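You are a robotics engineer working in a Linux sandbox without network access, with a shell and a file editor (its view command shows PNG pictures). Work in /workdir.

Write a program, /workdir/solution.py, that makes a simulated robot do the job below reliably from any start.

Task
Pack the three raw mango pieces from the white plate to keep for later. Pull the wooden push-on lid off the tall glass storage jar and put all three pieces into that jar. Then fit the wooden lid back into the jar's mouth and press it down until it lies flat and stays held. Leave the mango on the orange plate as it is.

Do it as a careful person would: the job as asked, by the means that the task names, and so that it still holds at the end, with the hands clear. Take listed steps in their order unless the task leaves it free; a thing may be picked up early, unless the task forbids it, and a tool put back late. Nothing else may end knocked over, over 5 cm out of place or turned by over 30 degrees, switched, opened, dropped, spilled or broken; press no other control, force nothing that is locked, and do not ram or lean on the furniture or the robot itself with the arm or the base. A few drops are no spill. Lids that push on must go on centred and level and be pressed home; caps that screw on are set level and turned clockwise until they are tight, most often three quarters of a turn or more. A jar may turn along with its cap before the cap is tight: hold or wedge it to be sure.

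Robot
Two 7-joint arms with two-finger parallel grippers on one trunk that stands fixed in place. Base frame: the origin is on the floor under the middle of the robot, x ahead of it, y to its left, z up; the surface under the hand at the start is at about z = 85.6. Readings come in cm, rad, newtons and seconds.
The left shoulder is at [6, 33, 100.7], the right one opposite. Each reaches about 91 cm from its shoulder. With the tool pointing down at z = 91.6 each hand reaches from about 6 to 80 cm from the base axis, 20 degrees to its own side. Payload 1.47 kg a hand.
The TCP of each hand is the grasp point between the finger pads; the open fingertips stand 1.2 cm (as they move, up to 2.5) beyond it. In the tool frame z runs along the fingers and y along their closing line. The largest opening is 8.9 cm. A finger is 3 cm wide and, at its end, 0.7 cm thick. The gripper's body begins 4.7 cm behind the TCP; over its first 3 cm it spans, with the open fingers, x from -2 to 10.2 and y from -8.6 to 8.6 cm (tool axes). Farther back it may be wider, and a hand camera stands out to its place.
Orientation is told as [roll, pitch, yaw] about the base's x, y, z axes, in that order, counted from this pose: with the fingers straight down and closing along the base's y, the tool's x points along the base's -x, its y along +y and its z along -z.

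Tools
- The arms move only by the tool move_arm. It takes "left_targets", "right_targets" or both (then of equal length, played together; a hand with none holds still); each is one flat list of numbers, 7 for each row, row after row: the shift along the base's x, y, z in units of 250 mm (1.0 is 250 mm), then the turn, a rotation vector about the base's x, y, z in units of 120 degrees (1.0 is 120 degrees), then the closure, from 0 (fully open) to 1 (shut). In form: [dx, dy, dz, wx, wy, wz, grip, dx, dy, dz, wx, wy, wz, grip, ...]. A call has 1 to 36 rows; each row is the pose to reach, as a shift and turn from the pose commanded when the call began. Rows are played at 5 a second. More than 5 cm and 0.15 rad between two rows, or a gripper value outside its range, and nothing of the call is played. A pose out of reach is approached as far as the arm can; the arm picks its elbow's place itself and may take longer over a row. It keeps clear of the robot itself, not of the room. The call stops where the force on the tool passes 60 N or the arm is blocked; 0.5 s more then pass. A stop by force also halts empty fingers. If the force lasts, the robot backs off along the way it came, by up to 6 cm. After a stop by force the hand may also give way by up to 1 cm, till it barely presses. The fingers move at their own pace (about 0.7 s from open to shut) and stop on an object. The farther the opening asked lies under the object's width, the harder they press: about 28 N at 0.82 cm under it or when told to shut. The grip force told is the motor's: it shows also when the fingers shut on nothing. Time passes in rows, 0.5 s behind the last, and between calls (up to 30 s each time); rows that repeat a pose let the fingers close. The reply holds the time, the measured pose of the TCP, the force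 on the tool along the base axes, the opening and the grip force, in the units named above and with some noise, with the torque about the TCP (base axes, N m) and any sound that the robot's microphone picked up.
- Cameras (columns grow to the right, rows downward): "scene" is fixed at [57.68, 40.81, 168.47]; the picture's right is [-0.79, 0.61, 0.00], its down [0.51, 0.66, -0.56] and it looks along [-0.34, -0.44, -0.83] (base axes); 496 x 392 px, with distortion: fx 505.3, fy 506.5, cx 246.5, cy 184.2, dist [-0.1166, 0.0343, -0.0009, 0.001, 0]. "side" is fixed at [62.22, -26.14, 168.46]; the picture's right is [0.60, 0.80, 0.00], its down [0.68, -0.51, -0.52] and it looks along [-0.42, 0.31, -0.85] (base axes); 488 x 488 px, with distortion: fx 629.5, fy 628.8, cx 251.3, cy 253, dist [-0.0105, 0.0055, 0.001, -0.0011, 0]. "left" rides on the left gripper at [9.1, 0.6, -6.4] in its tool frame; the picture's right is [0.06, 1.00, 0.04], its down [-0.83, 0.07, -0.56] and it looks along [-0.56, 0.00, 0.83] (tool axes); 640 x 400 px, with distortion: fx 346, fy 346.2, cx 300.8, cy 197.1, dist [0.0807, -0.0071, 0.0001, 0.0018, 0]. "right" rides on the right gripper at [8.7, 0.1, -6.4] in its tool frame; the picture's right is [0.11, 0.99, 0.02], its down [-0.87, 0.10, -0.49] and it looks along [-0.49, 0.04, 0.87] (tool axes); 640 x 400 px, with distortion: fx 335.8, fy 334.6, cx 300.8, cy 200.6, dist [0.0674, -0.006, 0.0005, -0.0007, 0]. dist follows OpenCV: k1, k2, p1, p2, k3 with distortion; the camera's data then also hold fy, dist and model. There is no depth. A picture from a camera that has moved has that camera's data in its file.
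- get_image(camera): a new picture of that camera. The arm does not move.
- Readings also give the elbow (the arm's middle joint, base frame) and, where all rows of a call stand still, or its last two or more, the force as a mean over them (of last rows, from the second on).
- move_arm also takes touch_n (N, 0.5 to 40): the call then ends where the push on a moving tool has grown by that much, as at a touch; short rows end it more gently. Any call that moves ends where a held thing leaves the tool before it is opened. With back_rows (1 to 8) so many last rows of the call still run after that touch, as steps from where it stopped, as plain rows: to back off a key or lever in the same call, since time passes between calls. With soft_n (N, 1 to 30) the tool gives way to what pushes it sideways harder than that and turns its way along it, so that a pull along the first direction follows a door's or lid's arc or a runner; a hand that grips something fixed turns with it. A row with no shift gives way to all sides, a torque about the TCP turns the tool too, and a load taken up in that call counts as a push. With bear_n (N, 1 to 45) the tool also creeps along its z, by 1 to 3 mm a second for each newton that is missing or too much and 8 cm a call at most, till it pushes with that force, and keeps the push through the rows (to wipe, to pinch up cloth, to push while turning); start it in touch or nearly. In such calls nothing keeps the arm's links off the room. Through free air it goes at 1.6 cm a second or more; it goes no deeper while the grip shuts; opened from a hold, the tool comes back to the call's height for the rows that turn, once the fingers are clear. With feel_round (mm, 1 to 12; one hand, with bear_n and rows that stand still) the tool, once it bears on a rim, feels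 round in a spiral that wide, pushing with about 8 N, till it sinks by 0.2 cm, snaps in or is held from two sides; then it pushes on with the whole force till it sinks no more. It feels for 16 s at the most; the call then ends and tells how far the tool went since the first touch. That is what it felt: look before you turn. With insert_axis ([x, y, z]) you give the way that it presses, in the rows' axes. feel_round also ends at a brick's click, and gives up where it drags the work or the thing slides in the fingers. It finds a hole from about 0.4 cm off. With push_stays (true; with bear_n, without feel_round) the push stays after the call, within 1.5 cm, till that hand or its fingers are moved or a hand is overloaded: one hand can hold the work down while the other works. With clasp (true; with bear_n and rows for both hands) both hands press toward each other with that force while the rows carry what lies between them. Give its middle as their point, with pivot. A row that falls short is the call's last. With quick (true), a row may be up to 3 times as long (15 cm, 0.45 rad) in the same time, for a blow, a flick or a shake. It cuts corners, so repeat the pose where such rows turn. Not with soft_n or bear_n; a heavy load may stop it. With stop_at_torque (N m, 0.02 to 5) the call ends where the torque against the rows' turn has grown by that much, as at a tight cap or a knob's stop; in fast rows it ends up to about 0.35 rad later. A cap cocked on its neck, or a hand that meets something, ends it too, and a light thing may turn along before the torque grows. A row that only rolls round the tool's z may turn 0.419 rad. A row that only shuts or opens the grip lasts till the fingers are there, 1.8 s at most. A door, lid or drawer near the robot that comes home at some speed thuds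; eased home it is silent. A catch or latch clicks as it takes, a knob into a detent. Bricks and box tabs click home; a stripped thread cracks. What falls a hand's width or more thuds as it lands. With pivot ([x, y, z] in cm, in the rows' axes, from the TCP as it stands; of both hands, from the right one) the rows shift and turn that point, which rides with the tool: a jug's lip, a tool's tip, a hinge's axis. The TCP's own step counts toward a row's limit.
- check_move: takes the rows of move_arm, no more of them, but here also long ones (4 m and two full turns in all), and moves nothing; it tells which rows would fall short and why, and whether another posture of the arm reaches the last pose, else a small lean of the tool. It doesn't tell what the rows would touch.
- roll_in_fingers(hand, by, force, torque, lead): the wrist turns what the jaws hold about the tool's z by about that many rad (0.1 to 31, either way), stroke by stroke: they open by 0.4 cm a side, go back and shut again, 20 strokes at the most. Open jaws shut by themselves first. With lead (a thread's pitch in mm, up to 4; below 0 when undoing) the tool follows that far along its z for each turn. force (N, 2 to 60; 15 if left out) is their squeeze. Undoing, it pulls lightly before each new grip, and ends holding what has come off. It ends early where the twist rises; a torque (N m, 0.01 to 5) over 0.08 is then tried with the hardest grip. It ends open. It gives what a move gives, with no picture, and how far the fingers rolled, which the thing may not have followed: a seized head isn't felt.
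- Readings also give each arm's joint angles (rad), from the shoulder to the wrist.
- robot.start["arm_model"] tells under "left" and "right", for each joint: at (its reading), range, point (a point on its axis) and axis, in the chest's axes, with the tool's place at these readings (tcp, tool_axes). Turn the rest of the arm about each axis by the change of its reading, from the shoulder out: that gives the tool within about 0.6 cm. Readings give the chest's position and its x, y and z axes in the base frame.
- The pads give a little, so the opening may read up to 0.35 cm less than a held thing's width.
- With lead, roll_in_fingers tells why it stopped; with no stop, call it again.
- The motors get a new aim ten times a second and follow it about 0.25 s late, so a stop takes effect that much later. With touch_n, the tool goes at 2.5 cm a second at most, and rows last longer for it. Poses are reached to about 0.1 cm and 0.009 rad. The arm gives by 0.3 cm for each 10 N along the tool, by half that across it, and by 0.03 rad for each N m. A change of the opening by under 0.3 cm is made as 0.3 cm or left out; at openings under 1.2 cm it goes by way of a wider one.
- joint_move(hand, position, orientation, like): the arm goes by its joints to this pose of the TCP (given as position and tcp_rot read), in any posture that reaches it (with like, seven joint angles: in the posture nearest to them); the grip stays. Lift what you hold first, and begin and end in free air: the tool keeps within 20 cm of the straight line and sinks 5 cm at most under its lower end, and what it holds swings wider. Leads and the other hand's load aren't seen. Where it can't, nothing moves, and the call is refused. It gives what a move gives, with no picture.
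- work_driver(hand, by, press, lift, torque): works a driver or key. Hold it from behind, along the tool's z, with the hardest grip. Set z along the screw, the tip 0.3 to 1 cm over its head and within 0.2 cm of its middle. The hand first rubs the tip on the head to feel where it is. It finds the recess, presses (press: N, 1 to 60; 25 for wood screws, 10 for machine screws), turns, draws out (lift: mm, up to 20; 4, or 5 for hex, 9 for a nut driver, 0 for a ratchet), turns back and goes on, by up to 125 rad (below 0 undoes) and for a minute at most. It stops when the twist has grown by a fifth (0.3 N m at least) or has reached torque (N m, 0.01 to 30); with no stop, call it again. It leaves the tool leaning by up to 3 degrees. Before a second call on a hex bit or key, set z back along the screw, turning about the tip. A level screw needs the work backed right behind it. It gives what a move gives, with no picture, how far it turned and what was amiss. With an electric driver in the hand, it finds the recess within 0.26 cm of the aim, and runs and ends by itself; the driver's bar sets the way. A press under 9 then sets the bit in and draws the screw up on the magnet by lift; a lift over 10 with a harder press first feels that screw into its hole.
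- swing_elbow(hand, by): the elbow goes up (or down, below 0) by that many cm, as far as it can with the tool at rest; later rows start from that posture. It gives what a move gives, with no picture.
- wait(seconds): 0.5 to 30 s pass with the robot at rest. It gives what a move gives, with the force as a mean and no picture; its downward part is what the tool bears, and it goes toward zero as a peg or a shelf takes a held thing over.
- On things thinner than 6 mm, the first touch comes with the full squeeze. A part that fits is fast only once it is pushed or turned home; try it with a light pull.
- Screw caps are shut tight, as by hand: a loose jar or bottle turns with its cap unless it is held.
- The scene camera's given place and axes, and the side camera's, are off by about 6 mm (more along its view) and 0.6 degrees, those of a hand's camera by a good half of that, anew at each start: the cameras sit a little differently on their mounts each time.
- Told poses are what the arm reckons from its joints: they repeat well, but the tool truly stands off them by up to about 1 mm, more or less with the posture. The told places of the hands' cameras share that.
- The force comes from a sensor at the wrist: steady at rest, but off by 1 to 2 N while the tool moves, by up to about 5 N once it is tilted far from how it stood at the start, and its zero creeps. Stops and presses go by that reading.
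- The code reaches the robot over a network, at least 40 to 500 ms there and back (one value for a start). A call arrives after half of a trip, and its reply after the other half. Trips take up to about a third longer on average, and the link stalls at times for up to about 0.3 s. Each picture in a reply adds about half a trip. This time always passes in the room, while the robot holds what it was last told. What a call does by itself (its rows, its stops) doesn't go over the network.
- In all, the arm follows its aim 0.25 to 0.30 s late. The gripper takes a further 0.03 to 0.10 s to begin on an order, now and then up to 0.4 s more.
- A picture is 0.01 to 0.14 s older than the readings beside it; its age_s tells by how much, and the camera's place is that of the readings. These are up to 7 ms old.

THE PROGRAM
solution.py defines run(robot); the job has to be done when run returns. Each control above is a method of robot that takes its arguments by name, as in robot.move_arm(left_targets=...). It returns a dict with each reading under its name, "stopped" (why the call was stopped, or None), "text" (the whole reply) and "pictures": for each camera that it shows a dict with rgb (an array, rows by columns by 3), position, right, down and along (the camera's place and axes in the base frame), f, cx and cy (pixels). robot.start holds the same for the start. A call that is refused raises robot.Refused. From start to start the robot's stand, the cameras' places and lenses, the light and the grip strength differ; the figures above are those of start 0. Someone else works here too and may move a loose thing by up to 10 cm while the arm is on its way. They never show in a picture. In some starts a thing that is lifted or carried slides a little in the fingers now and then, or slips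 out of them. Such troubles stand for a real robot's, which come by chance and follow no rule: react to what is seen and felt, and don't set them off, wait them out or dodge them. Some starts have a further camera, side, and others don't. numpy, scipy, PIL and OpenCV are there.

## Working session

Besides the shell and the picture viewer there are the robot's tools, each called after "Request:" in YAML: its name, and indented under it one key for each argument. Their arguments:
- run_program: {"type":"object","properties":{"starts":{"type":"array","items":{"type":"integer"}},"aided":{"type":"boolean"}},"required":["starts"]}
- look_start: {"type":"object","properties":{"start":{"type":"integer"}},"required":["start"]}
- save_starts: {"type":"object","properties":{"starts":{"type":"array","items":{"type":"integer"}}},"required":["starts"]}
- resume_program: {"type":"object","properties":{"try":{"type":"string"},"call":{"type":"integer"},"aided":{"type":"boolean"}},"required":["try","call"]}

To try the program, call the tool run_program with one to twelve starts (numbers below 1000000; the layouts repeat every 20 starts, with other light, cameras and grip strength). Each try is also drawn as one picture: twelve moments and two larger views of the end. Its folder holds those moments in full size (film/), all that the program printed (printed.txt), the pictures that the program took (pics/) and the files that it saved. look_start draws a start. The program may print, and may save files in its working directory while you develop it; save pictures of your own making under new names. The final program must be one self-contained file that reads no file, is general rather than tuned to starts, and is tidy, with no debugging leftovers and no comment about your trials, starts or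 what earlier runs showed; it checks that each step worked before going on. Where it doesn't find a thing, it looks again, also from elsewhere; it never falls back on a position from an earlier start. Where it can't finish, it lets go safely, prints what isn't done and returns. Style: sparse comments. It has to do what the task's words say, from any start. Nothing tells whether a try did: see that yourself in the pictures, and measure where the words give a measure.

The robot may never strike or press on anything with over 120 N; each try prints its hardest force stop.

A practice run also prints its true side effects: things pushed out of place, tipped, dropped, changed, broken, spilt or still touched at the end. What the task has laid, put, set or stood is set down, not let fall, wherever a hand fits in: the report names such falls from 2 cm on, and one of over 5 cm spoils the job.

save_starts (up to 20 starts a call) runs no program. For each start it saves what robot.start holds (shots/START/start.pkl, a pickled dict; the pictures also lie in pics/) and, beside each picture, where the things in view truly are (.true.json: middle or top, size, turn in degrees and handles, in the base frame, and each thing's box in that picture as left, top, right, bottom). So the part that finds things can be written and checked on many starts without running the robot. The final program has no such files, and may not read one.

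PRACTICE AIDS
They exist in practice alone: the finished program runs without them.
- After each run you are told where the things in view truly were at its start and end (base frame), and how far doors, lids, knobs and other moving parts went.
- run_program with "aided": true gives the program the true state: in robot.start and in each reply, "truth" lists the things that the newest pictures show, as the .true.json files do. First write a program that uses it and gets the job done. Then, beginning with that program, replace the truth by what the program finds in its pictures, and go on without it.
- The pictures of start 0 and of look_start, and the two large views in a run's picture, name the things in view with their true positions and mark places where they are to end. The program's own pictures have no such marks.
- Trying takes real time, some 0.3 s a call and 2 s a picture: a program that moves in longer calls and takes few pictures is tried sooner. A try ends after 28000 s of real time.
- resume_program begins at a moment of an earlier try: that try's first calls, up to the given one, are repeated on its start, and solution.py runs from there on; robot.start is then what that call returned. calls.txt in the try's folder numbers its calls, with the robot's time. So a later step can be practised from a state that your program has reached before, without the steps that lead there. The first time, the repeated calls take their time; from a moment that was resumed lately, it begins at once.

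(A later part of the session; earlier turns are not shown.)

```bash
cd /workdir; sed -n 1,600p solution.py
```

```text
"""Pack the mango pieces from the white plate into the storage jar and shut it.

The left hand holds the jar from the side; the right hand works from above.
Lengths are in cm, angles in degrees, forces in N.
"""
from collections import namedtuple
from itertools import product

import cv2
import numpy as np
from scipy import ndimage
from scipy.optimize import least_squares
from scipy.spatial.transform import Rotation

UP = np.array([0.0, 0.0, 1.0])
UPRIGHT = np.zeros(3)
TOOL_DOWN = np.diag([-1.0, 1.0, -1.0])
SHOULDER = {"left": np.array([6.0, 33.0, 100.7]), "right": np.array([6.0, -33.0, 100.7])}
FULL_OPEN = 8.9

# Nominal sizes: first guesses, refined by sight and touch.
COUNTER_Z = 85.6
JAR_HEIGHT = 13.0
LID_RADIUS = 4.24
LID_DISC = 1.6
LID_HEIGHT = 2.5
PLATE_RADIUS = 10.0

PIECE_COUNT = 3
LID_HOVER = 4.5

# Outline of an open finger as its own camera sees it: (x, y beyond the pad, z) in the tool frame.
FINGER_EDGES = [
    ((1.57, 0.67, -0.5), (1.57, 0.67, 0.8)),
    ((1.57, 0.58, 0.94), (1.57, 0.25, 0.94)),
    ((1.1, 0.0, 1.08), (-1.0, 0.0, 1.08)),
    ((-1.48, 0.0, 0.7), (-1.48, 0.0, -1.2)),
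]

Lid = namedtuple("Lid", "top radius lean share", defaults=(UPRIGHT, 0.0))
Piece = namedtuple("Piece", "middle lengthwise width length")
Grip = namedtuple("Grip", "place yaw width opening")


class Failed(Exception):
    """A step could not be completed."""


# ---------------------------------------------------------------- geometry

def at(point, z):
    return np.array([point[0], point[1], z], float)


def heading(azimuth):
    return np.array([np.cos(np.radians(azimuth)), np.sin(np.radians(azimuth)), 0.0])


def azimuth_of(vector):
    return float(np.degrees(np.arctan2(vector[1], vector[0])))


def apart(a, b):
    return float(np.hypot(a[0] - b[0], a[1] - b[1]))


def ring(centre, radius, count):
    angles = np.linspace(0, 2 * np.pi, count, endpoint=False)
    return centre + radius * np.c_[np.cos(angles), np.sin(angles), np.zeros(count)]


def unit(vectors):
    return vectors / np.linalg.norm(vectors, axis=-1, keepdims=True)


def swing(lean):
    """The turn that swings a plumb line toward the level vector lean, by its length."""
    return Rotation.from_rotvec(np.radians([lean[1], -lean[0], 0])).as_matrix()


def tip_length(opening):
    """How far the fingertips stand beyond the TCP; they swing forward as they shut."""
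    return float(np.sqrt(5.5 ** 2 - (opening / 2 - 0.9) ** 2) - 3.06)


def softened(misfit, scale):
    """Residuals whose squares give a Cauchy loss."""
    return np.sign(misfit) * scale * np.sqrt(np.log1p((misfit / scale) ** 2))


# ---------------------------------------------------------------- cameras

class View:
    """One picture with its camera model; fix is a correction (shift, turn) in camera axes."""

    def __init__(self, picture, fix=np.zeros(6)):
        self.rgb = np.asarray(picture["rgb"], np.float32)
        self.height, self.width = self.rgb.shape[:2]
        axes = np.array([picture["right"], picture["down"], picture["along"]], float).T
        self.position = np.array(picture["position"], float) + axes @ fix[:3]
        self.axes = axes @ Rotation.from_rotvec(fix[3:]).as_matrix()
        self.focal = np.array([picture["f"], picture.get("fy", picture["f"])], float)
        self.centre = np.array([picture["cx"], picture["cy"]], float)
        self.dist = np.array(picture.get("dist", np.zeros(5)), float)
        self.hidden = np.zeros((self.height, self.width), np.uint8)

    def distort(self, xy):
        k1, k2, p1, p2, k3 = self.dist
        x, y = xy[..., 0], xy[..., 1]
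        r2 = np.minimum(x * x + y * y, 3.0)
        gain = 1 + r2 * (k1 + r2 * (k2 + r2 * k3))
        return np.stack([x * gain + 2 * p1 * x * y + p2 * (r2 + 2 * x * x),
                         y * gain + 2 * p2 * x * y + p1 * (r2 + 2 * y * y)], -1)

    def project(self, points):
        local = (points - self.position) @ self.axes
        xy = np.clip(local[..., :2] / np.maximum(local[..., 2:], 1e-3), -5, 5)
        return self.distort(xy) * self.focal + self.centre

    def rays(self, pixels):
        seen = (np.asarray(pixels, float) - self.centre) / self.focal
        xy = seen.copy()
        for _ in range(12):
            xy += 0.9 * (seen - self.distort(xy))
        return unit(np.concatenate([xy, np.ones_like(xy[..., :1])], -1)) @ self.axes.T

    def shows(self, pixels, margin=2):
        limit = np.array([self.width, self.height]) - 1 - margin
        inside = ((pixels >= margin) & (pixels <= limit)).all(-1)
        index = np.clip(pixels, 0, limit).astype(int)
        return inside & (self.hidden[index[..., 1], index[..., 0]] == 0)

    def hide(self, points):
        if ((points - self.position) @ self.axes[:, 2]).min() > 0.5:
            cv2.fillConvexPoly(self.hidden, cv2.convexHull(self.project(points).astype(np.int32)), 1)

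    def hide_fingers(self, tcp, axes, opening):
        tip = tip_length(opening)
        profile = [(-0.15, tip + 0.1), (0.9, tip + 0.1), (1.4, tip - 2), (-0.15, tip - 5.5), (1.6, tip - 5.5)]
        knuckle = [(0, tip - 3.5), (2.2, tip - 3.5), (4, tip - 5.5), (0, tip - 5.5)]
        for side in (-1, 1):
            for part in (profile, knuckle):
                corners = [(x, side * (opening / 2 + y), z) for y, z in part for x in (-1.7, 1.7)]
                self.hide(tcp + np.array(corners) @ axes.T)

    def colours(self, blur):
        """Brightness, redness and yellowness; the last two are zero on grey."""
        rgb = cv2.GaussianBlur(self.rgb, (0, 0), blur)
        logs = np.log(rgb + 6)
        bright = rgb.mean(2)
        red, yellow = logs[..., 0] - logs[..., 1], logs[..., 1] - logs[..., 2]
        grey = (abs(red) < 0.16) & (abs(yellow) < 0.24)
        # The colour cast varies with brightness and fades where the picture is overexposed.
        steps = [70, 110, 150, 180, 205, 220, 232, 240, 246, 251, 256]
        bands = [grey & (bright >= low) & (bright < high) for low, high in zip(steps, steps[1:])]
        casts = [[np.median(c[band]) for c in (bright, red, yellow)] for band in bands if band.sum() > 1200]
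        levels, red_cast, yellow_cast = np.array([cast for cast in casts if cast[0] < 255] + [[255, 0, 0]]).T
        return bright, red - np.interp(bright, levels, red_cast), yellow - np.interp(bright, levels, yellow_cast)


def sample(image, pixels):
    return ndimage.map_coordinates(image, [pixels[..., 1], pixels[..., 0]], order=1, mode="nearest")


def steepest_rise(image, pixels, normals, span):
    """Along each normal: the pixel where the image rises fastest, and the size of that step."""
    steps = np.arange(-span - 2, span + 2.01, 0.25)
    lines = sample(image, pixels[:, None] + steps[:, None] * normals[:, None])
    slope = ndimage.gaussian_filter1d(lines, 3, axis=1, order=1)
    best = slope[:, 8:-8].argmax(1) + 8
    rows = np.arange(len(pixels))
    return pixels + steps[best, None] * normals, lines[rows, best + 8] - lines[rows, best - 8]


def finger_outline(opening):
    """Points on both fingers' outlines, the outline's direction there, and the finger's side."""
    points, tangents, sides = [], [], []
    for side in (-1, 1):
        for edge in FINGER_EDGES:
            a, b = (np.array(edge) + [0, opening / 2, 0]) * [1, side, 1]
            count = 4 + int(6 * np.linalg.norm(b - a))
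            points += list(np.linspace(a, b, count))
            tangents += [side * unit(b - a)] * count
            sides += [side] * count
    return np.array(points), np.array(tangents), np.array(sides)


def calibrate(picture, tcp, axes, opening):
    """Correct a hand camera's pose by its open fingers. Returns the fix and the share that fits."""
    points, tangents, sides = finger_outline(opening)
    points, tangents = tcp + points @ axes.T, tangents @ axes.T
    view = View(picture)
    grey = cv2.GaussianBlur(view.rgb.max(2), (0, 0), 0.7)
    pixels = view.project(points)
    normals = unit(view.project(points + 0.01 * tangents) - pixels)[:, ::-1] * [-1, 1]

    found = pixels.copy()
    light = np.clip(grey, 20, 100)
    shifts = np.mgrid[-50:51:2, -50:51:2].reshape(2, -1).T
    for side in (-1, 1):
        own = sides == side
        moved = pixels[own] + shifts[:, None]
        inner = np.maximum(sample(light, moved - 4 * normals[own]), sample(light, moved - 9 * normals[own]))
        contrast = (sample(light, moved + 4 * normals[own]) - inner) * view.shows(moved)
        found[own] += shifts[contrast.sum(1).argmax()]

    def misfit(fix):
        return ((View(picture, fix).project(points) - found) * normals).sum(1)

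    spread = np.array([0.2, 0.2, 0.5, 0.002, 0.002, 0.003])
    fix, good = np.zeros(6), view.shows(found)
    for span in (7, 4, 3, 3):
        fix = least_squares(lambda f: np.r_[misfit(f)[good], 0.5 * f / spread], fix,
                            loss="soft_l1", f_scale=0.5, x_scale=spread).x
        found, step = steepest_rise(grey, View(picture, fix).project(points), normals, span)
        good = view.shows(found, 4) & (step > 20)
    return fix, (good & (abs(misfit(fix)) < 1)).sum() / max(view.shows(found, 4).sum(), 60)


# ---------------------------------------------------------------- the lid

# Side of the wooden disc with its rounded edge: (depth under the top, radius less the full one).
LID_PROFILE = np.array([(0, -0.4), (0.03, -0.25), (0.12, -0.12), (0.25, -0.03),
                        (0.4, 0), (0.8, 0), (1.2, 0), (LID_DISC, -0.02)])


def woodiness(view):
    bright, red, yellow = view.colours(0.8)
    tint = np.clip(yellow + np.clip(red, -0.1, 0.2), 0, 0.7)
    return tint * np.clip((0.5 - red) / 0.2, 0, 1) * np.clip((bright - 25) / 25, 0, 1)


def lid_misfit(origins, rays, lid):
    """How far each ray passes outside the lid, in about pixels."""
    turn = swing(lid.lean)
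    origins, rays = (origins - lid.top) @ turn, rays @ turn
    reach = -(LID_PROFILE[:, 0] + origins[:, 2:]) / np.minimum(rays[:, 2:], -0.02)
    offset = origins[:, None, :2] + reach[..., None] * rays[:, None, :2]
    distance = np.linalg.norm(offset, axis=2) + 1e-9
    outward = (offset * rays[:, None, :2]).sum(2) / distance
    slant = abs(rays[:, 2:]) / np.hypot(outward, rays[:, 2:])
    gap = ((distance - lid.radius - LID_PROFILE[:, 1]) * slant).min(1)
    return 330 * gap / np.linalg.norm(origins, axis=1)


def lid_edges(view, wood, lid, span):
    """Rays to the wood's edge near where the lid should show, and how much of it is in view."""
    circles = np.vstack([ring(-depth * UP, lid.radius + less, 60) for depth, less in LID_PROFILE])
    outline = view.project(lid.top + circles @ swing(lid.lean).T)
    hull = cv2.convexHull(outline.astype(np.float32))[:, 0].astype(float)
    hull = np.vstack([hull, hull[:1]])
    length = np.r_[0, np.linalg.norm(np.diff(hull, axis=0), axis=1).cumsum()]
    places = np.linspace(0, length[-1], 100, endpoint=False)
    pixels = np.c_[np.interp(places, length, hull[:, 0]), np.interp(places, length, hull[:, 1])]
    inward = unit(np.roll(pixels, -1, 0) - np.roll(pixels, 1, 0) + 1e-9)[:, ::-1] * [-1, 1]
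    usable = view.shows(pixels, 4)
    if unit(view.position - lid.top)[2] < 0.5:
        # Seen from low down, the plug shows under the disc.
        usable &= inward[:, 1] > -0.4
    found, step = steepest_rise(wood, pixels, inward, span)
    return view.rays(found[usable & (step > 0.06)]), usable.sum()


def fit_lid(views, guess, spans, free_radius=False, free_lean=False):
    """Fit the lid's outline in the views; its share tells how much of the outline fits."""
    def varied(change):
        return Lid(guess.top + change[:3], guess.radius + free_radius * change[3] / 5,
                   guess.lean + free_lean * 10 * at(change[4:], 0))

    woods = [woodiness(view) for view in views]
    change = np.zeros(6)
    for span in spans:
        edges = [lid_edges(view, wood, varied(change), span) for view, wood in zip(views, woods)]
        rays = np.vstack([e[0] for e in edges])
        origins = np.vstack([np.tile(view.position, (len(e[0]), 1)) for view, e in zip(views, edges)])
        if len(rays) < 20:
            return guess._replace(share=0.0)
        change = least_squares(lambda c: np.r_[softened(lid_misfit(origins, rays, varied(c)), span / 4), c[3:]],
                               change, max_nfev=25).x
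    lid = varied(change)
    close = abs(lid_misfit(origins, rays, lid)) < 1.8
    return lid._replace(share=close.sum() / max(sum(e[1] for e in edges), 55 * len(views)))


def lid_candidates(view, radius, may_lean=False):
    """Wood-coloured discs of the lid's shape, each with its brightness against the picture's."""
    wood = woodiness(view)
    bright = view.rgb.mean(2)
    compass = ring(np.zeros(3), 1, 48)[:, :2]
    result = []
    for level in (0.2, 0.36):
        mask = cv2.morphologyEx((wood > level).astype(np.uint8), cv2.MORPH_CLOSE, np.ones((3, 3)))
        depth = cv2.distanceTransform(np.pad(mask, 1), cv2.DIST_L2, 5)[1:-1, 1:-1].copy()
        for _ in range(8):
            _, size, _, seed = cv2.minMaxLoc(depth)
            if size < 10:
                break
            cv2.circle(depth, seed, int(1.5 * size), 0, -1)
            if any(np.linalg.norm(view.project(lid.top) - seed) < size for lid, _ in result):
                continue
            lines = np.array(seed) + np.arange(0, 3 * size)[:, None] * compass[:, None]
            lengths = (sample(mask.astype(np.float32), lines) < 0.5).argmax(1)
            border = lines[np.arange(len(lines)), lengths]
            usable = (lengths > 0) & view.shows(border)
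            if usable.sum() < 20:
                continue
            rays = view.rays(border[usable])
            origins = np.tile(view.position, (len(rays), 1))
            spread = np.percentile(np.linalg.norm(rays - view.rays(seed), axis=1), 60)
            rough = least_squares(lambda top: softened(lid_misfit(origins, rays, Lid(top, radius)), 2),
                                  view.position + view.rays(seed) * radius / spread + 0.7 * UP, max_nfev=25)
            if np.median(abs(rough.fun)) > 2.2:
                continue
            lid = fit_lid([view], Lid(rough.x, radius), (8, 5, 3), free_lean=may_lean)
            if lid.share > 0.65:
                patch = sample(bright, np.array(seed) + 0.6 * size * compass)
                result.append((lid, np.median(patch) / np.percentile(bright, 75)))
    return sorted(result, key=lambda candidate: -candidate[1])


# ---------------------------------------------------------------- the counter and the plate

CELL = 0.25


def floor_grid(middle, half_size, z, cell=CELL):
    steps = np.arange(-half_size, half_size, cell)
    x, y = np.meshgrid(middle[0] + steps, middle[1] + steps, indexing="ij")
    return np.stack([x, y, np.full_like(x, z)], -1)


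def from_above(view, grid, blur):
    """The view's colour channels laid out on a level grid, and where the grid is in sight."""
    pixels = view.project(grid).astype(np.float32)
    maps = [cv2.remap(channel, pixels[..., 0], pixels[..., 1], cv2.INTER_LINEAR, borderMode=cv2.BORDER_REPLICATE)
            for channel in view.colours(blur)]
    return (*maps, view.shows(pixels))


def average(image, kernel):
    return cv2.filter2D(image.astype(np.float32), -1, kernel.astype(np.float32), borderType=cv2.BORDER_CONSTANT)


def find_plate(view, near, counter_z):
    """The best round, white, plate-sized rim. Returns its middle and a score up to 1."""
    grid = floor_grid(near, 48, counter_z + 1.9)
    bright, red, yellow, seen = from_above(view, grid, 0.8)
    gx, gy = np.gradient(cv2.GaussianBlur(np.log(bright + 10), (0, 0), 0.7))
    weight = seen / (gx * gx + gy * gy + 0.012 ** 2)
    white = seen & (abs(red) < 0.13) & (abs(yellow) < 0.17) & (bright > 0.75 * np.median(view.rgb))

    dx, dy = np.mgrid[-48:49, -48:49] * CELL
    distance, angle = np.hypot(dx, dy), np.arctan2(dy, dx)
    score = np.zeros_like(bright)
    for radius in PLATE_RADIUS * np.array([0.93, 0.96, 0.99, 1.02, 1.05]):
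        rim = np.exp(-0.5 * ((distance - radius) / 0.18) ** 2)
        rim /= rim.sum()
        along = (average((gx * gx - gy * gy) * weight, rim * np.cos(2 * angle))
                 + average(2 * gx * gy * weight, rim * np.sin(2 * angle)))
        score = np.maximum(score, along / np.maximum(average(seen, rim), 0.6))
    disc = distance < 0.85 * PLATE_RADIUS
    score *= average(white, disc) > 0.7 * average(seen, disc) + 1
    best = np.unravel_index(score.argmax(), score.shape)
    return at(grid[best], counter_z), float(score[best])


def round_kernel(size):
    return cv2.getStructuringElement(cv2.MORPH_ELLIPSE, (size, size))


def free_counter(views, plate):
    """A grid round the plate and each point's distance from all that isn't bare counter."""
    grid = floor_grid(plate, 45, plate[2])
    from_plate = np.linalg.norm(grid - plate, axis=2)
    bare = np.zeros(from_plate.shape, bool)
    for view in views:
        bright, red, yellow, seen = from_above(view, grid, 1.0)
        smooth = np.log(cv2.medianBlur(bright.astype(np.uint8), 5) + 10.0)
        edges = np.hypot(*np.gradient(smooth)) > 0.045
        bare |= seen & ~edges & (abs(red) < 0.18) & (abs(yellow) < 0.2) & (bright > 0.42 * np.median(view.rgb))
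    bare &= from_plate > PLATE_RADIUS + 0.5
    clearance = CELL * cv2.distanceTransform(np.pad(bare, 1).astype(np.uint8), cv2.DIST_L2, 5)[1:-1, 1:-1]
    regions, _ = ndimage.label(clearance > 1.2)
    beside_plate = np.isin(regions, regions[(from_plate < PLATE_RADIUS + 3) & (regions > 0)])
    return grid, clearance * beside_plate


def measure_pieces(points, camera, may_split=True):
    """The piece that covers these points of the ground, or two if they touch."""
    directions = ring(np.zeros(3), 1, 72)[:36]
    spans = points @ directions.T
    middle = at((spans.max(0) + spans.min(0)) @ directions / len(directions), points[0, 2])
    # Seen at a slant, a piece's height stretches its outline.
    sight = middle - camera
    widths = np.ptp(spans, axis=0) - 0.7 * abs(directions @ sight / sight[2])
    if widths.max() < 2.9:
        across = ndimage.gaussian_filter1d(widths, 2, mode="wrap").argmin()
        return [Piece(middle, azimuth_of(directions[across]) + 90, widths[across], widths.max())]
    if not may_split:
        return []
    half = (points - middle) @ directions[widths.argmax()] > 0
    return measure_pieces(points[half], camera, False) + measure_pieces(points[~half], camera, False)


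def find_pieces(view, near, counter_z):
    """Pale green blobs of a mango piece's size on a grey or white ground, away from anything orange."""
    cell = 0.1
    grid = floor_grid(near, 24, counter_z + 1.1, cell)
    bright, red, yellow, seen = from_above(view, grid, 1.0)
    seen &= bright > 22
    coloured = seen & ((abs(red) > 0.2) | (yellow > 0.3) & (red > 0.09))
    levels = np.where(seen, np.clip(100 + 400 * yellow, 0, 255), 100).astype(np.uint8)
    tint = (levels - cv2.medianBlur(levels, 51).astype(np.float32)) / 400 * (seen & (red < 0.1))
    # Weighted by brightness, lit flesh, shaded flesh and skin stand out about equally.
    even = tint * (bright + 20) / 170
    orange = ndimage.binary_opening(seen & (bright > 40) & (red > 0.42), round_kernel(5))
    from_orange = cell * cv2.distanceTransform((~orange).astype(np.uint8), cv2.DIST_L2, 5)

    faint = ndimage.binary_opening(cv2.GaussianBlur(even, (0, 0), 1) > 0.035, round_kernel(3))
    blobs, _ = ndimage.label(ndimage.binary_dilation(faint, round_kernel(5)))
    pieces = []
    for label, box in enumerate(ndimage.find_objects(blobs), 1):
        blob = blobs[box] == label
        if tint[box][blob].max() < 0.13:
            continue
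        # Only about one piece's area counts, as faint glare may adjoin it.
        level = np.median(np.sort(even[box][blob & faint[box]])[-250:])
        solid = ndimage.binary_fill_holes(blob & (even[box] > 0.7 * level - 0.015))
        parts, count = ndimage.label(ndimage.binary_opening(solid, round_kernel(3)))
        for own in (parts == part for part in range(1, count + 1)):
            if not 0.8 < own.sum() * cell ** 2 < 9 or from_orange[box][own].min() < 2.5:
                continue
            around = ring(at(np.argwhere(own).mean(0) + [box[0].start, box[1].start], 0), 2.2 / cell, 36)[:, 1::-1]
            plain_ground = sample(coloured * 1.0, around).mean() < 0.35 and sample(seen * 1.0, around).mean() > 0.55
            green = tint[box][own].mean() > 0.07 and red[box][own].mean() < np.median(sample(red, around)) - 0.006
            if plain_ground and green:
                pieces += measure_pieces(grid[box][own], view.position)
    return pieces


def ground_height(points, plate):
    """Height of the plate's floor, of its sloping rim or of the counter under the points."""
    radius = np.linalg.norm((points - plate)[..., :2], axis=-1) / PLATE_RADIUS
    return plate[2] + np.interp(radius, [0.68, 1, 1.03, 1.05], [0.65, 2, 2, 0])


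def plan_grip(piece, others, plate, yaws, failed):
    """The grip that sits squarely on the piece, spares its neighbours and the rim, and hasn't failed yet."""
    spines = [other.middle + part * other.length * heading(other.lengthwise)
              for other in others for part in (-0.25, 0, 0.25)]
    bad_yaws = np.array([grip.yaw for grip in failed if apart(grip.place, piece.middle) < 2])
    plans = []
    for yaw, slide, play in product(yaws, (0, -0.5, 0.5, -0.9, 0.9), (2.4, 1.6, 1.0)):
        along, across = heading(yaw), heading(yaw + 90)
        sin, cos = abs(heading(piece.lengthwise) @ np.c_[across, along])
        place = piece.middle + slide * along
        width = max(piece.width, 1) * cos + piece.length * sin
        opening = width + play
        corners = [place + x * along + y * (opening / 2 + 0.7) * across for x in (-1.5, 0, 1.5) for y in (-1, 1)]
        ground = ground_height(np.array(corners), plate).max()
        in_the_way = sum(abs((point - place) @ along) < 2.1 and abs((point - place) @ across) < opening / 2 + 1.5
                         for point in spines)
        cost = (5 * in_the_way + 5 * ground + sin * (0.8 + 3.2 * cos) + abs(slide) - play / 2 + abs(yaw + 250) / 300
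                + 3 * np.exp(-((bad_yaws - yaw) / 40) ** 2).sum())
        plans.append((cost, Grip(at(place, ground), yaw, width, opening)))
    return min(plans, key=lambda plan: plan[0])[1]


# ---------------------------------------------------------------- the hands

def tool_axes(yaw, lean=UPRIGHT):
    """Fingers down and turned by yaw, then swung by lean."""
    return swing(lean) @ Rotation.from_euler("z", yaw, degrees=True).as_matrix() @ TOOL_DOWN


def outward(position):
    return unit(at(position - SHOULDER["right"], 0))


def reachable(position, lean=0.0):
    """Whether the right hand gets there with its fingers leaning outward by that much."""
    sin, cos = np.sin(np.radians(lean)), np.cos(np.radians(lean))
    offset = position - SHOULDER["right"]
    out = np.linalg.norm(offset[..., :2], axis=-1) - 24.7 * sin - 7.6 * cos
    return np.hypot(out, offset[..., 2] + 24.7 * cos - 7.6 * sin) < 64


def least_lean(position):
    return outward(position) * next((lean for lean in range(0, 60, 3) if reachable(position, lean)), 60)


class Hand:
    def __init__(self, robot, side, readings):
        self.robot, self.side, self.readings = robot, side, readings
        self.gap = FULL_OPEN  # the opening asked for
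        self.camera_fix = np.zeros(6)
        self.lens = self.gaze = None
        self.aim = self.pose()

    def read(self, name):
        return np.array(self.readings[f"{self.side}_{name}"], float)

    @property
    def position(self):
        return self.read("position")

    @property
    def axes(self):
        return Rotation.from_euler("xyz", self.read("tcp_rot")).as_matrix() @ TOOL_DOWN

    @property
    def opening(self):
        return float(self.read("width"))

    @property
    def squeeze(self):
        return float(self.read("gripper_force"))

    @property
    def force(self):
        return self.read("contact_force")

    @property
    def last_sound(self):
        return str(self.readings.get("heard") or "nothing").split()[-1]

    def holds(self, least, most):
        if not least < self.opening < most or self.gap >= FULL_OPEN:
            return False
        if self.squeeze < 0.5:
            # A light pinch is close to the reading's noise, so it is read twice.
            self.send(np.zeros((1, 6)))
        return self.squeeze >= 0.5

    def pose(self):
        """Position, yaw within the wrist's own range of turn, and lean."""
        fingers = self.axes[:, 2]
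        lean = heading(azimuth_of(fingers)) * np.degrees(np.arctan2(np.hypot(*fingers[:2]), -fingers[2]))
        upright = Rotation.from_rotvec(np.radians(np.cross(UP, lean))).apply(self.axes[:, 0])
        lowest = -340 if self.side == "right" else -20
        return self.position, (azimuth_of(-upright) - lowest) % 360 + lowest, lean

    def send(self, rows, wider=0, **options):
        """Returns why the call was stopped, or None."""
        closures = np.clip(1 - (self.gap + np.zeros(len(rows)) + wider) / FULL_OPEN, 0, 1)
        reply = self.robot.move_arm(**{f"{self.side}_targets": np.c_[rows, closures].ravel().tolist()}, **options)
        self.readings.update(reply)
        if reply["stopped"]:
            self.aim = self.pose()
        return reply["stopped"]

    def move(self, position, yaw=None, lean=None, step=4.5, **options):
        """Go in a straight line. Returns False if a touch ended the move."""
        start, yaw_now, lean_now = self.aim
        if lean is None:
            lean = lean_now if yaw is None else UPRIGHT
        if yaw is None:
            yaw = yaw_now
        turn = abs(yaw - yaw_now) + np.linalg.norm(lean - lean_now)
        count = int(max(np.linalg.norm(position - start) / step, turn / 8)) + 1
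        path = [(start + s * (position - start),
                 tool_axes(yaw_now + s * (yaw - yaw_now), lean_now + s * (lean - lean_now)))
                for s in np.linspace(0, 1, count + 1)]
        # No single call turns by more than half a turn.
        batch = 21 if turn > 170 else 36
        for first in range(0, count, batch):
            origin, axes = path[first]
            rows = [np.r_[(p - origin) / 25, Rotation.from_matrix(r @ axes.T).as_rotvec(degrees=True) / 120]
                    for p, r in path[first + 1:first + 1 + batch]]
            stop = self.send(rows, **options)
            if stop and "left the tool" in stop:
                return self.move(position, yaw, lean, step, **options)
            if stop and ("touch_n" not in options or "blocked" in stop):
                raise Failed(f"the {self.side} arm met an obstacle")
            if stop:
                return False
        self.aim = (position, yaw, lean) if np.linalg.norm(self.position - position) < 1.5 else self.pose()
        return True

    def shift(self, offset, **options):
        return self.move(self.aim[0] + offset, **options)

    def reach(self, position, yaw, **options):
        """Move with the fingers as nearly upright as the arm's length allows."""
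        return self.move(position, yaw, least_lean(position), **options)

    def rise_to(self, z):
        position, yaw, lean = self.aim
        if position[2] < z - 0.3:
            self.move(at(position, z), yaw, least_lean(at(position, z)) if self.side == "right" else lean)

    def press_till_snap(self):
        """Push along the fingers ever harder, without letting up until well after a snap; then lift off."""
        self.send(np.zeros((8, 6)), bear_n=5)
        for force in (18, 26, 34, 41, 45):
            snapped = self.last_sound == "snap"
            self.send(np.zeros((10, 6)), bear_n=force)
            if snapped:
                break
        self.shift(4 * UP, step=1)
```

```bash
cd /workdir; sed -n 600,1163p solution.py
```

```text
        self.shift(4 * UP, step=1)
        self.aim = self.pose()

    def raise_elbow(self):
        """A high elbow keeps the forearm off the counter while the hand lies level."""
        lacking = SHOULDER[self.side][2] + 28 - self.read("elbow")[2]
        if lacking > 3:
            self.readings.update(self.robot.swing_elbow(hand=self.side, by=float(min(lacking, 30))))
            self.aim = self.pose()

    def set_opening(self, opening, wait=True):
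        self.gap = opening
        if wait and self.send(np.zeros((2, 6))):
            self.send(np.zeros((2, 6)))

    def pinch(self, width):
        """Shut on a soft thing of about that width till it is just held.

        The jaws press hard once asked a millimetre under its width, and make fine steps only from wider out.
        """
        while self.gap > 0.65 and self.force[2] < 4:
            if self.squeeze > (1.3 if self.opening - self.gap > 0.05 else 2.2):
                return
            step = np.clip(self.opening - width - 0.35, 0.075, 0.36)
            self.gap = min(self.opening - step, self.gap - 0.015)
            self.send(np.zeros((3, 6)), wider=[0.55 * (step < 0.36), 0, 0])

    def picture(self):
        self.readings.update(self.robot.get_image(camera=self.side))
        return self.readings["pictures"][self.side]

    def look(self, picture=None):
        view = View(picture or self.picture(), self.camera_fix)
        view.hide_fingers(self.position, self.axes, self.opening)
        return view

    def calibrate_camera(self):
        """Returns the view that served."""
        picture = self.robot.start["pictures"].get(self.side)
        if self.opening < FULL_OPEN - 0.2:
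            self.set_opening(FULL_OPEN)
            picture = None
        best = -1
        for retry in range(3):
            if retry:
                self.shift(np.array([-4.0, 3.0 if self.side == "left" else -3.0, 0.0]))
            if retry or picture is None:
                picture = self.picture()
            fix, share = calibrate(picture, self.position, self.axes, self.opening)
            if share > best:
                self.camera_fix, best = fix, share
            if best > 0.75:
                break
        view = self.look(picture)
        self.lens, self.gaze = (view.position - self.position) @ self.axes, view.axes[:, 2] @ self.axes
        return view


# ---------------------------------------------------------------- the job

class Packing:
    def __init__(self, robot):
        readings = dict(robot.start)
        self.left = Hand(robot, "left", readings)
        self.right = Hand(robot, "right", readings)
        self.jar = None  # middle of the lid's top with the jar shut
        self.first_place = None
        self.radius = LID_RADIUS
        self.counter_z = COUNTER_Z
        self.approach = -70.0  # azimuth in which the left hand points at the jar
        self.plate = None
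        self.lid = None  # as last seen; None while it has to be looked for
        self.opened = False
        self.failed_grips = []
        self.packed = 0
        self.shut = False

    @property
    def jar_yaw(self):
        """Turns the right hand's camera away from the left hand."""
        return self.approach - 180

    @property
    def travel_z(self):
        """The right fingertips, and what they hold, clear the open jar."""
        return self.jar[2] + 3.2

    def do(self):
        views = [hand.calibrate_camera() for hand in (self.left, self.right)]
        self.locate_jar(views)
        self.plate = max((find_plate(view, self.jar, self.counter_z) for view in views), key=lambda p: p[1])[0]
        self.hold_jar()
        self.bring_jar_in_reach()
        self.open_jar()
        self.fill_jar()
        self.close_jar()

    # ------------------------------------------------------------ looking

    def view_of(self, target, distance, turn=0):
        """Aim the right camera at the target and take a picture."""
        hand, yaw = self.right, self.jar_yaw + turn
        lowest = self.counter_z + JAR_HEIGHT + 4
        for angle in range(0, 61, 3):
            lean = angle * outward(target)
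            position = target - tool_axes(yaw, lean) @ (hand.lens + distance * hand.gaze)
            position[2] = max(position[2], lowest)
            if reachable(position, angle):
                break
        hand.rise_to(lowest - 3)
        hand.move(position, yaw, lean)
        return hand.look()

    def look_around(self, distance):
        """Views along the way between jar and plate and beyond, each with the spot it shows."""
        along = heading(self.approach)
        for turn in (0, -45, 45):
            for spot in (self.plate, at(self.jar, self.counter_z) + 4 * along, self.plate + 16 * along):
                yield self.view_of(spot, distance, turn), spot

    def locate_jar(self, views):
        """The storage jar's lid is paler and stands higher than the pickle jar's."""
        spots = [(45, 5), (62, 5), (42, -12), (42, 20), (62, -12)]
        height = self.counter_z + JAR_HEIGHT
        while True:
            found = [(min(lid.top[2] - height, 1) + 6 * lid.share + 6 * paleness, lid.top)
                     for view in views for lid, paleness in lid_candidates(view, self.radius)
                     if -2.2 < lid.top[2] - height < 4]
            if found:
                self.jar = max(found, key=lambda f: f[0])[1]
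                return
            if not spots:
                raise Failed("the storage jar was not found")
            self.left.rise_to(self.counter_z + 28)
            self.left.move(at((40, 32), self.left.position[2]))
            views = [self.view_of(at(spots.pop(0), height), 36)]

    def track_lid(self, views, guess, tolerance=1.5):
        """The lid at about the guessed height, even if it has been moved; None if it isn't seen."""
        def guesses():
            yield guess
            for view in views:
                yield from (lid for lid, _ in lid_candidates(view, self.radius))

        for start in guesses():
            lid = fit_lid(views, start, (14, 6, 3, 3), free_radius=len(views) > 1, free_lean=start.lean.any())
            if lid.share > 0.65 and abs(lid.top[2] - guess.top[2]) < tolerance:
                return lid
        return None

    def survey(self):
        """Look at the white plate, following it if it has been moved."""
        for distance, turn in ((30, 0), (40, 25), (48, -25), (55, 0)):
            view = self.view_of(self.plate if distance < 50 else at(self.jar, self.counter_z), distance, turn)
            plate, score = find_plate(view, self.plate, self.counter_z)
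            if score > 0.5:
                moved, self.plate = apart(plate, self.plate), plate
                return self.view_of(plate, 30) if moved > 3 or distance > 30 else view
        raise Failed("the white plate was not found")

    # ------------------------------------------------------------ the jar

    def holds_jar(self):
        return self.left.holds(2 * self.radius - 0.7, FULL_OPEN)

    def choose_approach(self):
        """From the left, with the wrist well clear of its own shoulder."""
        self.approach = next((azimuth for azimuth in range(-65, -95, -2)
                              if apart(self.jar - 34 * heading(azimuth), SHOULDER["left"]) > 27), -95)

    def beside_jar(self, gap, depth=5.5, **options):
        along = heading(self.approach)
        self.left.raise_elbow()
        return self.left.move(self.jar - gap * along - depth * UP, self.approach + 180, 90 * along, **options)

    def jar_stayed(self, views):
        """Measure the jar anew; False if it is gone or has moved far."""
        lid = self.track_lid(views, Lid(self.jar, self.radius), 2.5)
        if lid is None:
            return False
        if abs(lid.radius - self.radius) > 0.06:
            self.radius = lid.radius
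        moved, self.jar = apart(lid.top, self.jar), lid.top
        self.counter_z = lid.top[2] - JAR_HEIGHT * self.radius / LID_RADIUS
        return moved < 2.5

    def hold_jar(self):
        for _ in range(6):
            if self.try_holding_jar():
                self.first_place = self.jar
                return
            self.release_jar()
            self.right.shift(12 * heading(self.approach))
            self.left.rise_to(self.counter_z + 22)
            self.locate_jar([self.view_of(self.jar, 38)])
        raise Failed("the jar could not be held")

    def try_holding_jar(self):
        left, right = self.left, self.right
        self.choose_approach()
        along = heading(self.approach)
        if left.axes[2, 2] < -0.7:
            left.move(self.jar - 18 * along + 16 * UP, self.approach + 180)
        left.move(self.jar - 11 * along + 9 * UP, self.approach + 180, 90 * along)
        if abs(right.aim[1] - self.jar_yaw) > 60:
            right.move(np.minimum(self.jar + [-4, -22, 14], [50, 0, np.inf]), self.jar_yaw)
        if not self.jar_stayed([self.view_of(self.jar, 25)]):
            return False
        if not all(self.beside_jar(10, depth, step=0.5, touch_n=10) for depth in (-1, 5.5)):
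            return False
        if not self.jar_stayed([left.look(), right.look()]) or not self.beside_jar(6, step=0.5, touch_n=6):
            return False
        lid = self.track_lid([right.look()], Lid(self.jar, self.radius))
        if lid is None or apart(lid.top, self.jar) > 0.6 or not self.beside_jar(0.25, step=0.5, touch_n=6):
            return False
        left.set_opening(0)
        return self.holds_jar()

    def release_jar(self):
        left = self.left
        if left.gap < FULL_OPEN:
            left.set_opening(FULL_OPEN)
        gap = apart(left.position, self.jar)
        if gap < 9 and left.position[2] < self.jar[2] + 4:
            left.shift((gap - 10) * heading(self.approach), step=1.5)

    def slide_jar(self, target):
        """Slide the held jar over the counter."""
        left = self.left
        before = left.position
        left.shift(at(target - self.jar, 0.05), step=0.5, touch_n=8)
        self.jar = self.jar + at(left.position - before, 0)
        if not self.holds_jar():
            raise Failed("the jar slipped from the hand")

    def bring_jar_in_reach(self):
        hover = self.jar[2] + LID_HOVER
        if reachable(at(self.jar, hover)):
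            return
        views = [self.right.look(), self.survey()]
        grid, clearance = free_counter(views, self.plate)
        way = np.linalg.norm((grid - self.jar)[..., :2], axis=2)
        usable = reachable(grid + (hover - self.plate[2]) * UP) & (way < 24)
        usable &= np.linalg.norm(grid - self.plate, axis=2) > PLATE_RADIUS + 7
        score = np.where(usable, 4 * np.minimum(clearance, 5.5) - way, -np.inf)
        best = np.unravel_index(score.argmax(), score.shape)
        if not usable[best] or clearance[best] < 3:
            raise Failed("the jar is out of reach and there is no room to draw it closer")
        self.slide_jar(grid[best])

    def make_room_at(self, target):
        """Draw the jar back if it stands too close for a grip at the target."""
        along = heading(self.approach)
        back = next(way for way in np.arange(0, 30, 0.5) if apart(self.jar - way * along, target) > 12)
        if back > 0:
            self.slide_jar(self.jar - back * along)

    def clear_of_left_hand(self, target):
        offset = target - self.jar
        return offset @ heading(self.approach) > -1 or abs(offset @ heading(self.approach + 90)) > 18

    # ------------------------------------------------------------ the lid

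    def holds_lid(self):
        return self.right.holds(2 * self.radius - 0.8, FULL_OPEN)

    def on_jar(self, lid):
        return np.linalg.norm(lid.top - self.jar) < 4.5

    def search_lid(self):
        """A stray lid lies low down or on the storage jar, perhaps aslant; three views must agree."""
        def plausible(lid):
            return lid.share > 0.65 and (0.5 < lid.top[2] - self.counter_z < 6.5 or self.on_jar(lid))

        for view, _ in self.look_around(36):
            for lid, _ in lid_candidates(view, self.radius, may_lean=True):
                if not plausible(lid):
                    continue
                views = [view] + [self.view_of(lid.top, 25, turn) for turn in (45, -45)]
                lid = fit_lid(views, Lid(lid.top, self.radius), (24, 14, 6, 3), free_lean=True)
                if plausible(lid):
                    return lid if np.linalg.norm(lid.lean) > 4 else lid._replace(lean=UPRIGHT)
        raise Failed("the lid was not found")

    def over_lid(self, height, yaw, nudge=0, **options):
        """Bring the TCP to that height on the lid's axis."""
        lean = self.lid.lean
        place = self.lid.top + height * swing(lean)[:, 2] + nudge
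        return self.right.move(place, yaw, lean if lean.any() else least_lean(place), **options)

    def hover_over_lid(self, yaw):
        """Centre the open hand over the lid, following it if it has moved. False if the way is barred."""
        hand = self.right
        hand.set_opening(FULL_OPEN, wait=False)
        for _ in range(5):
            self.lid = self.lid or self.search_lid()
            if not self.on_jar(self.lid):
                if not self.clear_of_left_hand(self.lid.top):
                    raise Failed("the lid lies under the left arm")
                self.make_room_at(self.lid.top)
            if apart(hand.position, self.lid.top) > 2 or abs(hand.aim[1] - yaw) > 5:
                hand.rise_to(self.travel_z)
                self.over_lid(max(LID_HOVER, self.travel_z + 2 - self.lid.top[2]), yaw)
            if not self.over_lid(LID_HOVER, yaw, step=0.5, touch_n=5):
                return False
            guess, self.lid = self.lid, self.track_lid([hand.look()], self.lid)
            if self.lid and np.linalg.norm(self.lid.top - guess.top) < 0.8:
                return True
        raise Failed("the lid could not be located")

    def grip_lid(self):
        hand = self.right
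        turns, nudge = [0, -55, 55, 100], np.zeros(3)
        for _ in range(8):
            yaw = self.jar_yaw + turns[0]
            if self.hover_over_lid(yaw) and self.over_lid(1.9, yaw, nudge, step=0.5, touch_n=4):
                # On the jar, the fingertips must end above the glass.
                self.over_lid(-0.3 if self.on_jar(self.lid) else -0.65, yaw, nudge, step=0.3, touch_n=4)
                if hand.position[2] < self.lid.top[2] + 0.45:
                    hand.set_opening(0)
                    if self.holds_lid():
                        return
                    hand.set_opening(FULL_OPEN)
                elif np.linalg.norm(nudge) < 0.2:
                    # A fingertip has landed on the lid; the torque tells which.
                    across = hand.axes[:, 1]
                    nudge = nudge + 0.15 * across * np.sign(np.cross(UP, hand.read("moment")) @ across)
                    continue
            turns, nudge = turns[1:] + turns[:1], np.zeros(3)
        raise Failed("the lid could not be gripped")

    def lid_in_hand(self):
        """Where the held lid's top is, from the TCP; it may have slid toward the fingertips."""
        hand = self.right
        view = hand.look()
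        fits = [fit_lid([view], Lid(hand.position + height * UP, self.radius), (16, 8, 4, 3)) for height in (0.4, -0.8)]
        lid = max(fits, key=lambda fit: fit.share)
        return lid.top - hand.position if lid.share > 0.5 else 0.4 * UP

    def carry_lid_over(self, target):
        """Grip the lid, draw it straight up and take it over the target. False if that fails."""
        hand = self.right
        self.grip_lid()
        if not self.opened:
            self.jar = at(hand.position + self.lid_in_hand(), self.lid.top[2])
        grip = hand.position
        hand.shift(3.5 * UP, step=0.5, touch_n=40)
        if hand.force[2] < -10:
            hand.move(grip, step=0.3, touch_n=40)
            hand.set_opening(FULL_OPEN)
        if not self.holds_lid():
            return False
        self.opened, self.lid = True, None
        hand.rise_to(self.travel_z)
        hand.reach(at(target, self.travel_z), self.jar_yaw)
        return self.holds_lid()

    def parking_spot(self):
        """Bare counter beside the plate, with room for the hand."""
        views = [self.survey()]
        for side in (-90, -130, -50):
            views.append(self.view_of(self.plate + 17 * heading(side), 34))
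            grid, clearance = free_counter(views, self.plate)
            from_jar = (grid - self.jar)[..., :2]
            usable = reachable(grid + 9 * UP) & (from_jar @ heading(self.approach)[:2] > 14) & (clearance > 6)
            usable &= np.linalg.norm((grid - SHOULDER["right"])[..., :2], axis=2) > 24
            if usable.any():
                score = np.where(usable, 12 * np.minimum(clearance, 8) - np.linalg.norm(from_jar, axis=2), -np.inf)
                return grid[np.unravel_index(score.argmax(), score.shape)]
        raise Failed("there is no room to lay the lid down")

    def lay_lid_down(self, spot):
        hand = self.right
        hand.reach(spot + (LID_HEIGHT + 6) * UP, self.jar_yaw)
        hand.reach(spot + (LID_HEIGHT - 1.5) * UP, self.jar_yaw, step=0.4, touch_n=3)
        if self.holds_lid():
            self.lid = Lid(spot + LID_HEIGHT * UP, self.radius)
            hand.set_opening(FULL_OPEN)
        hand.rise_to(self.travel_z)
        return self.lid is not None

    def open_jar(self):
        spot = self.parking_spot()
        self.lid = Lid(self.jar, self.radius)
        for _ in range(6):
            if self.carry_lid_over(spot) and self.lay_lid_down(spot):
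                return
        raise Failed("the lid could not be taken off and laid aside")

    def set_lid_in_mouth(self, push):
        """Lower the held lid into the jar, allowing for how it sits in the fingers."""
        hand = self.right
        seat = self.jar - self.lid_in_hand()
        if not self.holds_lid():
            return False
        hand.move(seat + 1.4 * UP, self.jar_yaw, step=0.4, touch_n=6)
        hand.move(seat - 0.9 * UP, self.jar_yaw, step=0.15, touch_n=push)
        # The hand gives way at a touch, upward and aside.
        hand.move(at(seat, hand.position[2] - 0.2), self.jar_yaw, step=0.08)
        hand.set_opening(FULL_OPEN)
        return True

    def lid_stands_out(self, off_centre):
        """How much higher than at first the lid sits on the jar; infinite if it is aslant or farther off centre."""
        self.lid = Lid(self.jar, self.radius)
        if not self.hover_over_lid(self.jar_yaw) or self.lid.lean.any() or apart(self.lid.top, self.jar) > off_centre:
            return np.inf
        return self.lid.top[2] - self.jar[2]

    def press_lid(self, allowed):
        """Press on the lid's middle. It is home if, after a snap, it has sunk or stands out no more than allowed."""
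        hand = self.right
        before = self.lid.top[2] - self.jar[2]
        hand.set_opening(3, wait=False)
        hand.move(self.jar + LID_HOVER * UP, self.jar_yaw)
        hand.move(self.jar + (before + tip_length(3) + 0.4) * UP, self.jar_yaw, step=0.4, touch_n=3)
        hand.press_till_snap()
        after = self.lid_stands_out(0.7)
        if np.isfinite(after):
            # The jar may creep under the push.
            self.jar = at(self.lid.top, self.jar[2])
        return after < (max(allowed, before - 0.08) if hand.last_sound == "snap" else 0.04)

    def close_jar(self):
        """A lid that sits cocked or off centre, or catches before it is down, is drawn out and fitted again."""
        for push, allowed in ((6, 0.08), (13, 0.08), (6, 0.08), (4, 0.2), (10, 0.2), (6, 0.35), (13, 0.35)):
            if not (self.carry_lid_over(self.jar) and self.set_lid_in_mouth(push)):
                continue
            self.shut = self.lid_stands_out(allowed + 0.1) < allowed + 0.22 and self.press_lid(allowed)
            if self.shut:
                return
        raise Failed("the lid did not go home")

    # ------------------------------------------------------------ the pieces

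    def holds_piece(self):
        return self.right.holds(0.55, 3)

    def pieces_in(self, view, near):
        """The pieces outside the jar, nearest first."""
        pieces = [piece for piece in find_pieces(view, near, self.counter_z)
                  if apart(piece.middle, self.jar) > self.radius + 0.3 and self.clear_of_left_hand(piece.middle)]
        return sorted(pieces, key=lambda piece: apart(piece.middle, near))

    def loose_pieces(self):
        """The pieces on the white plate or, if some are missing, those that have strayed from it."""
        self.right.set_opening(FULL_OPEN, wait=False)
        view = self.survey()
        pieces = [piece for piece in self.pieces_in(view, self.plate) if apart(piece.middle, self.plate) < PLATE_RADIUS]
        if pieces or self.packed >= PIECE_COUNT:
            return pieces
        return next(filter(None, (self.pieces_in(view, spot) for view, spot in self.look_around(27))), [])

    def fill_jar(self):
        for _ in range(16):
            pieces = self.loose_pieces()
            if not pieces:
                return
            pieces.insert(0, pieces.pop(len(self.failed_grips) % len(pieces)))
            if self.pick_piece(pieces) and self.put_piece_in():
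                self.packed += 1
        if self.packed < PIECE_COUNT:
            raise Failed("a mango piece could not be picked up")

    def pick_piece(self, pieces):
        """Pick up the first of the pieces, after closer looks from above and from the grip's place."""
        hand = self.right
        self.make_room_at(pieces[0].middle)
        slant = np.arcsin(-hand.gaze[0]) - np.radians(16)
        aside = hand.lens[0] - (self.travel_z - self.counter_z - hand.lens[2]) * np.tan(slant)
        hand.reach(at(pieces[0].middle + aside * heading(self.jar_yaw), self.travel_z), self.jar_yaw)
        grip = None
        for _ in range(4):
            seen = self.pieces_in(hand.look(), pieces[0].middle)
            moved = apart(seen[0].middle, pieces[0].middle) if seen else np.inf
            if grip and moved < 0.6:
                self.grip_piece(grip)
            if grip and not 0.6 <= moved < 2.5:
                break
            if moved < 2.5:
                pieces = seen
            # Near the jar, the hand's camera has to point away from it.
            yaws = range(-330, -145 if apart(pieces[0].middle, self.jar) < 22 else 20, 5)
            grip = plan_grip(pieces[0], pieces[1:], self.plate, yaws, self.failed_grips)
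            hand.set_opening(grip.opening, wait=False)
            hand.rise_to(self.travel_z - 1)
            hand.reach(at(grip.place, self.travel_z - 1), grip.yaw)
            if not hand.reach(at(grip.place, self.counter_z + 7), grip.yaw, step=0.5, touch_n=5):
                break
        if not self.holds_piece():
            self.failed_grips.append(grip)
        hand.rise_to(self.travel_z - 1)
        return self.holds_piece()

    def grip_piece(self, grip):
        """Feel for the ground beside the piece and pinch it there."""
        hand = self.right
        tip = tip_length(hand.opening)
        if hand.reach(grip.place + (tip + 1.6) * UP, grip.yaw, step=0.4, touch_n=2.5):
            hand.reach(at(grip.place, self.counter_z + tip - 0.6), grip.yaw, step=0.13, touch_n=2.5)
        landed_on_top = hand.position[2] - tip > grip.place[2] + 0.75
        hand.shift(0.22 * UP)
        if not landed_on_top:
            hand.pinch(grip.width)
            if not self.holds_piece():
                hand.set_opening(grip.opening)
        hand.shift(2 * UP, step=0.7)

    def put_piece_in(self):
        """Let the piece go as deep in the jar as the hand fits. False if it is lost on the way."""
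        hand = self.right
        gate = at(self.jar + 10 * unit(at(hand.position - self.jar, 0)), self.travel_z)
        rim = self.jar - LID_DISC * UP
        for waypoint in (gate, at(self.jar, self.travel_z)):
            hand.reach(waypoint, self.jar_yaw)
            if not self.holds_piece():
                return False
        if not hand.move(rim - 3 * UP, self.jar_yaw, step=0.4, touch_n=3):
            hand.shift(0.4 * UP)
        if hand.position[2] > rim[2] + 1.5:
            raise Failed("the fingers did not go into the jar")
        hand.set_opening(max(hand.opening, 1) + 0.45)
        hand.move(rim + 1.5 * UP, self.jar_yaw, step=2)
        hand.set_opening(3.2)
        hand.rise_to(self.travel_z + 1)
        return True

    # ------------------------------------------------------------ the end

    def withdraw_right(self):
        """Set down whatever the hand still holds, and take it clear."""
        hand = self.right
        if hand.holds(0.5, FULL_OPEN):
            hand.move(at(hand.position, self.counter_z), step=0.4, touch_n=3)
            hand.set_opening(hand.opening + 0.6)
        if self.jar is not None:
            hand.rise_to(self.travel_z + 1)
            if apart(hand.position, self.jar) < 12:
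                hand.shift(16 * heading(self.approach - 40) + 3 * UP)

    def withdraw_left(self):
        """Leave the jar where it stood, and take the hand clear."""
        if self.holds_jar() and apart(self.jar, self.first_place) > 1.5:
            self.slide_jar(self.first_place)
        if self.jar is not None:
            self.release_jar()
            self.left.rise_to(self.counter_z + 22)

    def not_done(self):
        steps = [(self.opened, "taking the lid off"),
                 (self.packed >= PIECE_COUNT, f"packing the mango ({self.packed} of {PIECE_COUNT} pieces put in)"),
                 (self.shut, "pressing the lid home")]
        return [step for done, step in steps if not done]


def run(robot):
    job = Packing(robot)
    for stage in (job.do, job.withdraw_right, job.withdraw_left):
        try:
            stage()
        except (Failed, robot.Refused) as reason:
            print(f"Stopped: {reason}.")
    missing = job.not_done()
    print(f"Not done: {'; '.join(missing)}." if missing else "The mango is packed and the lid is home.")
```

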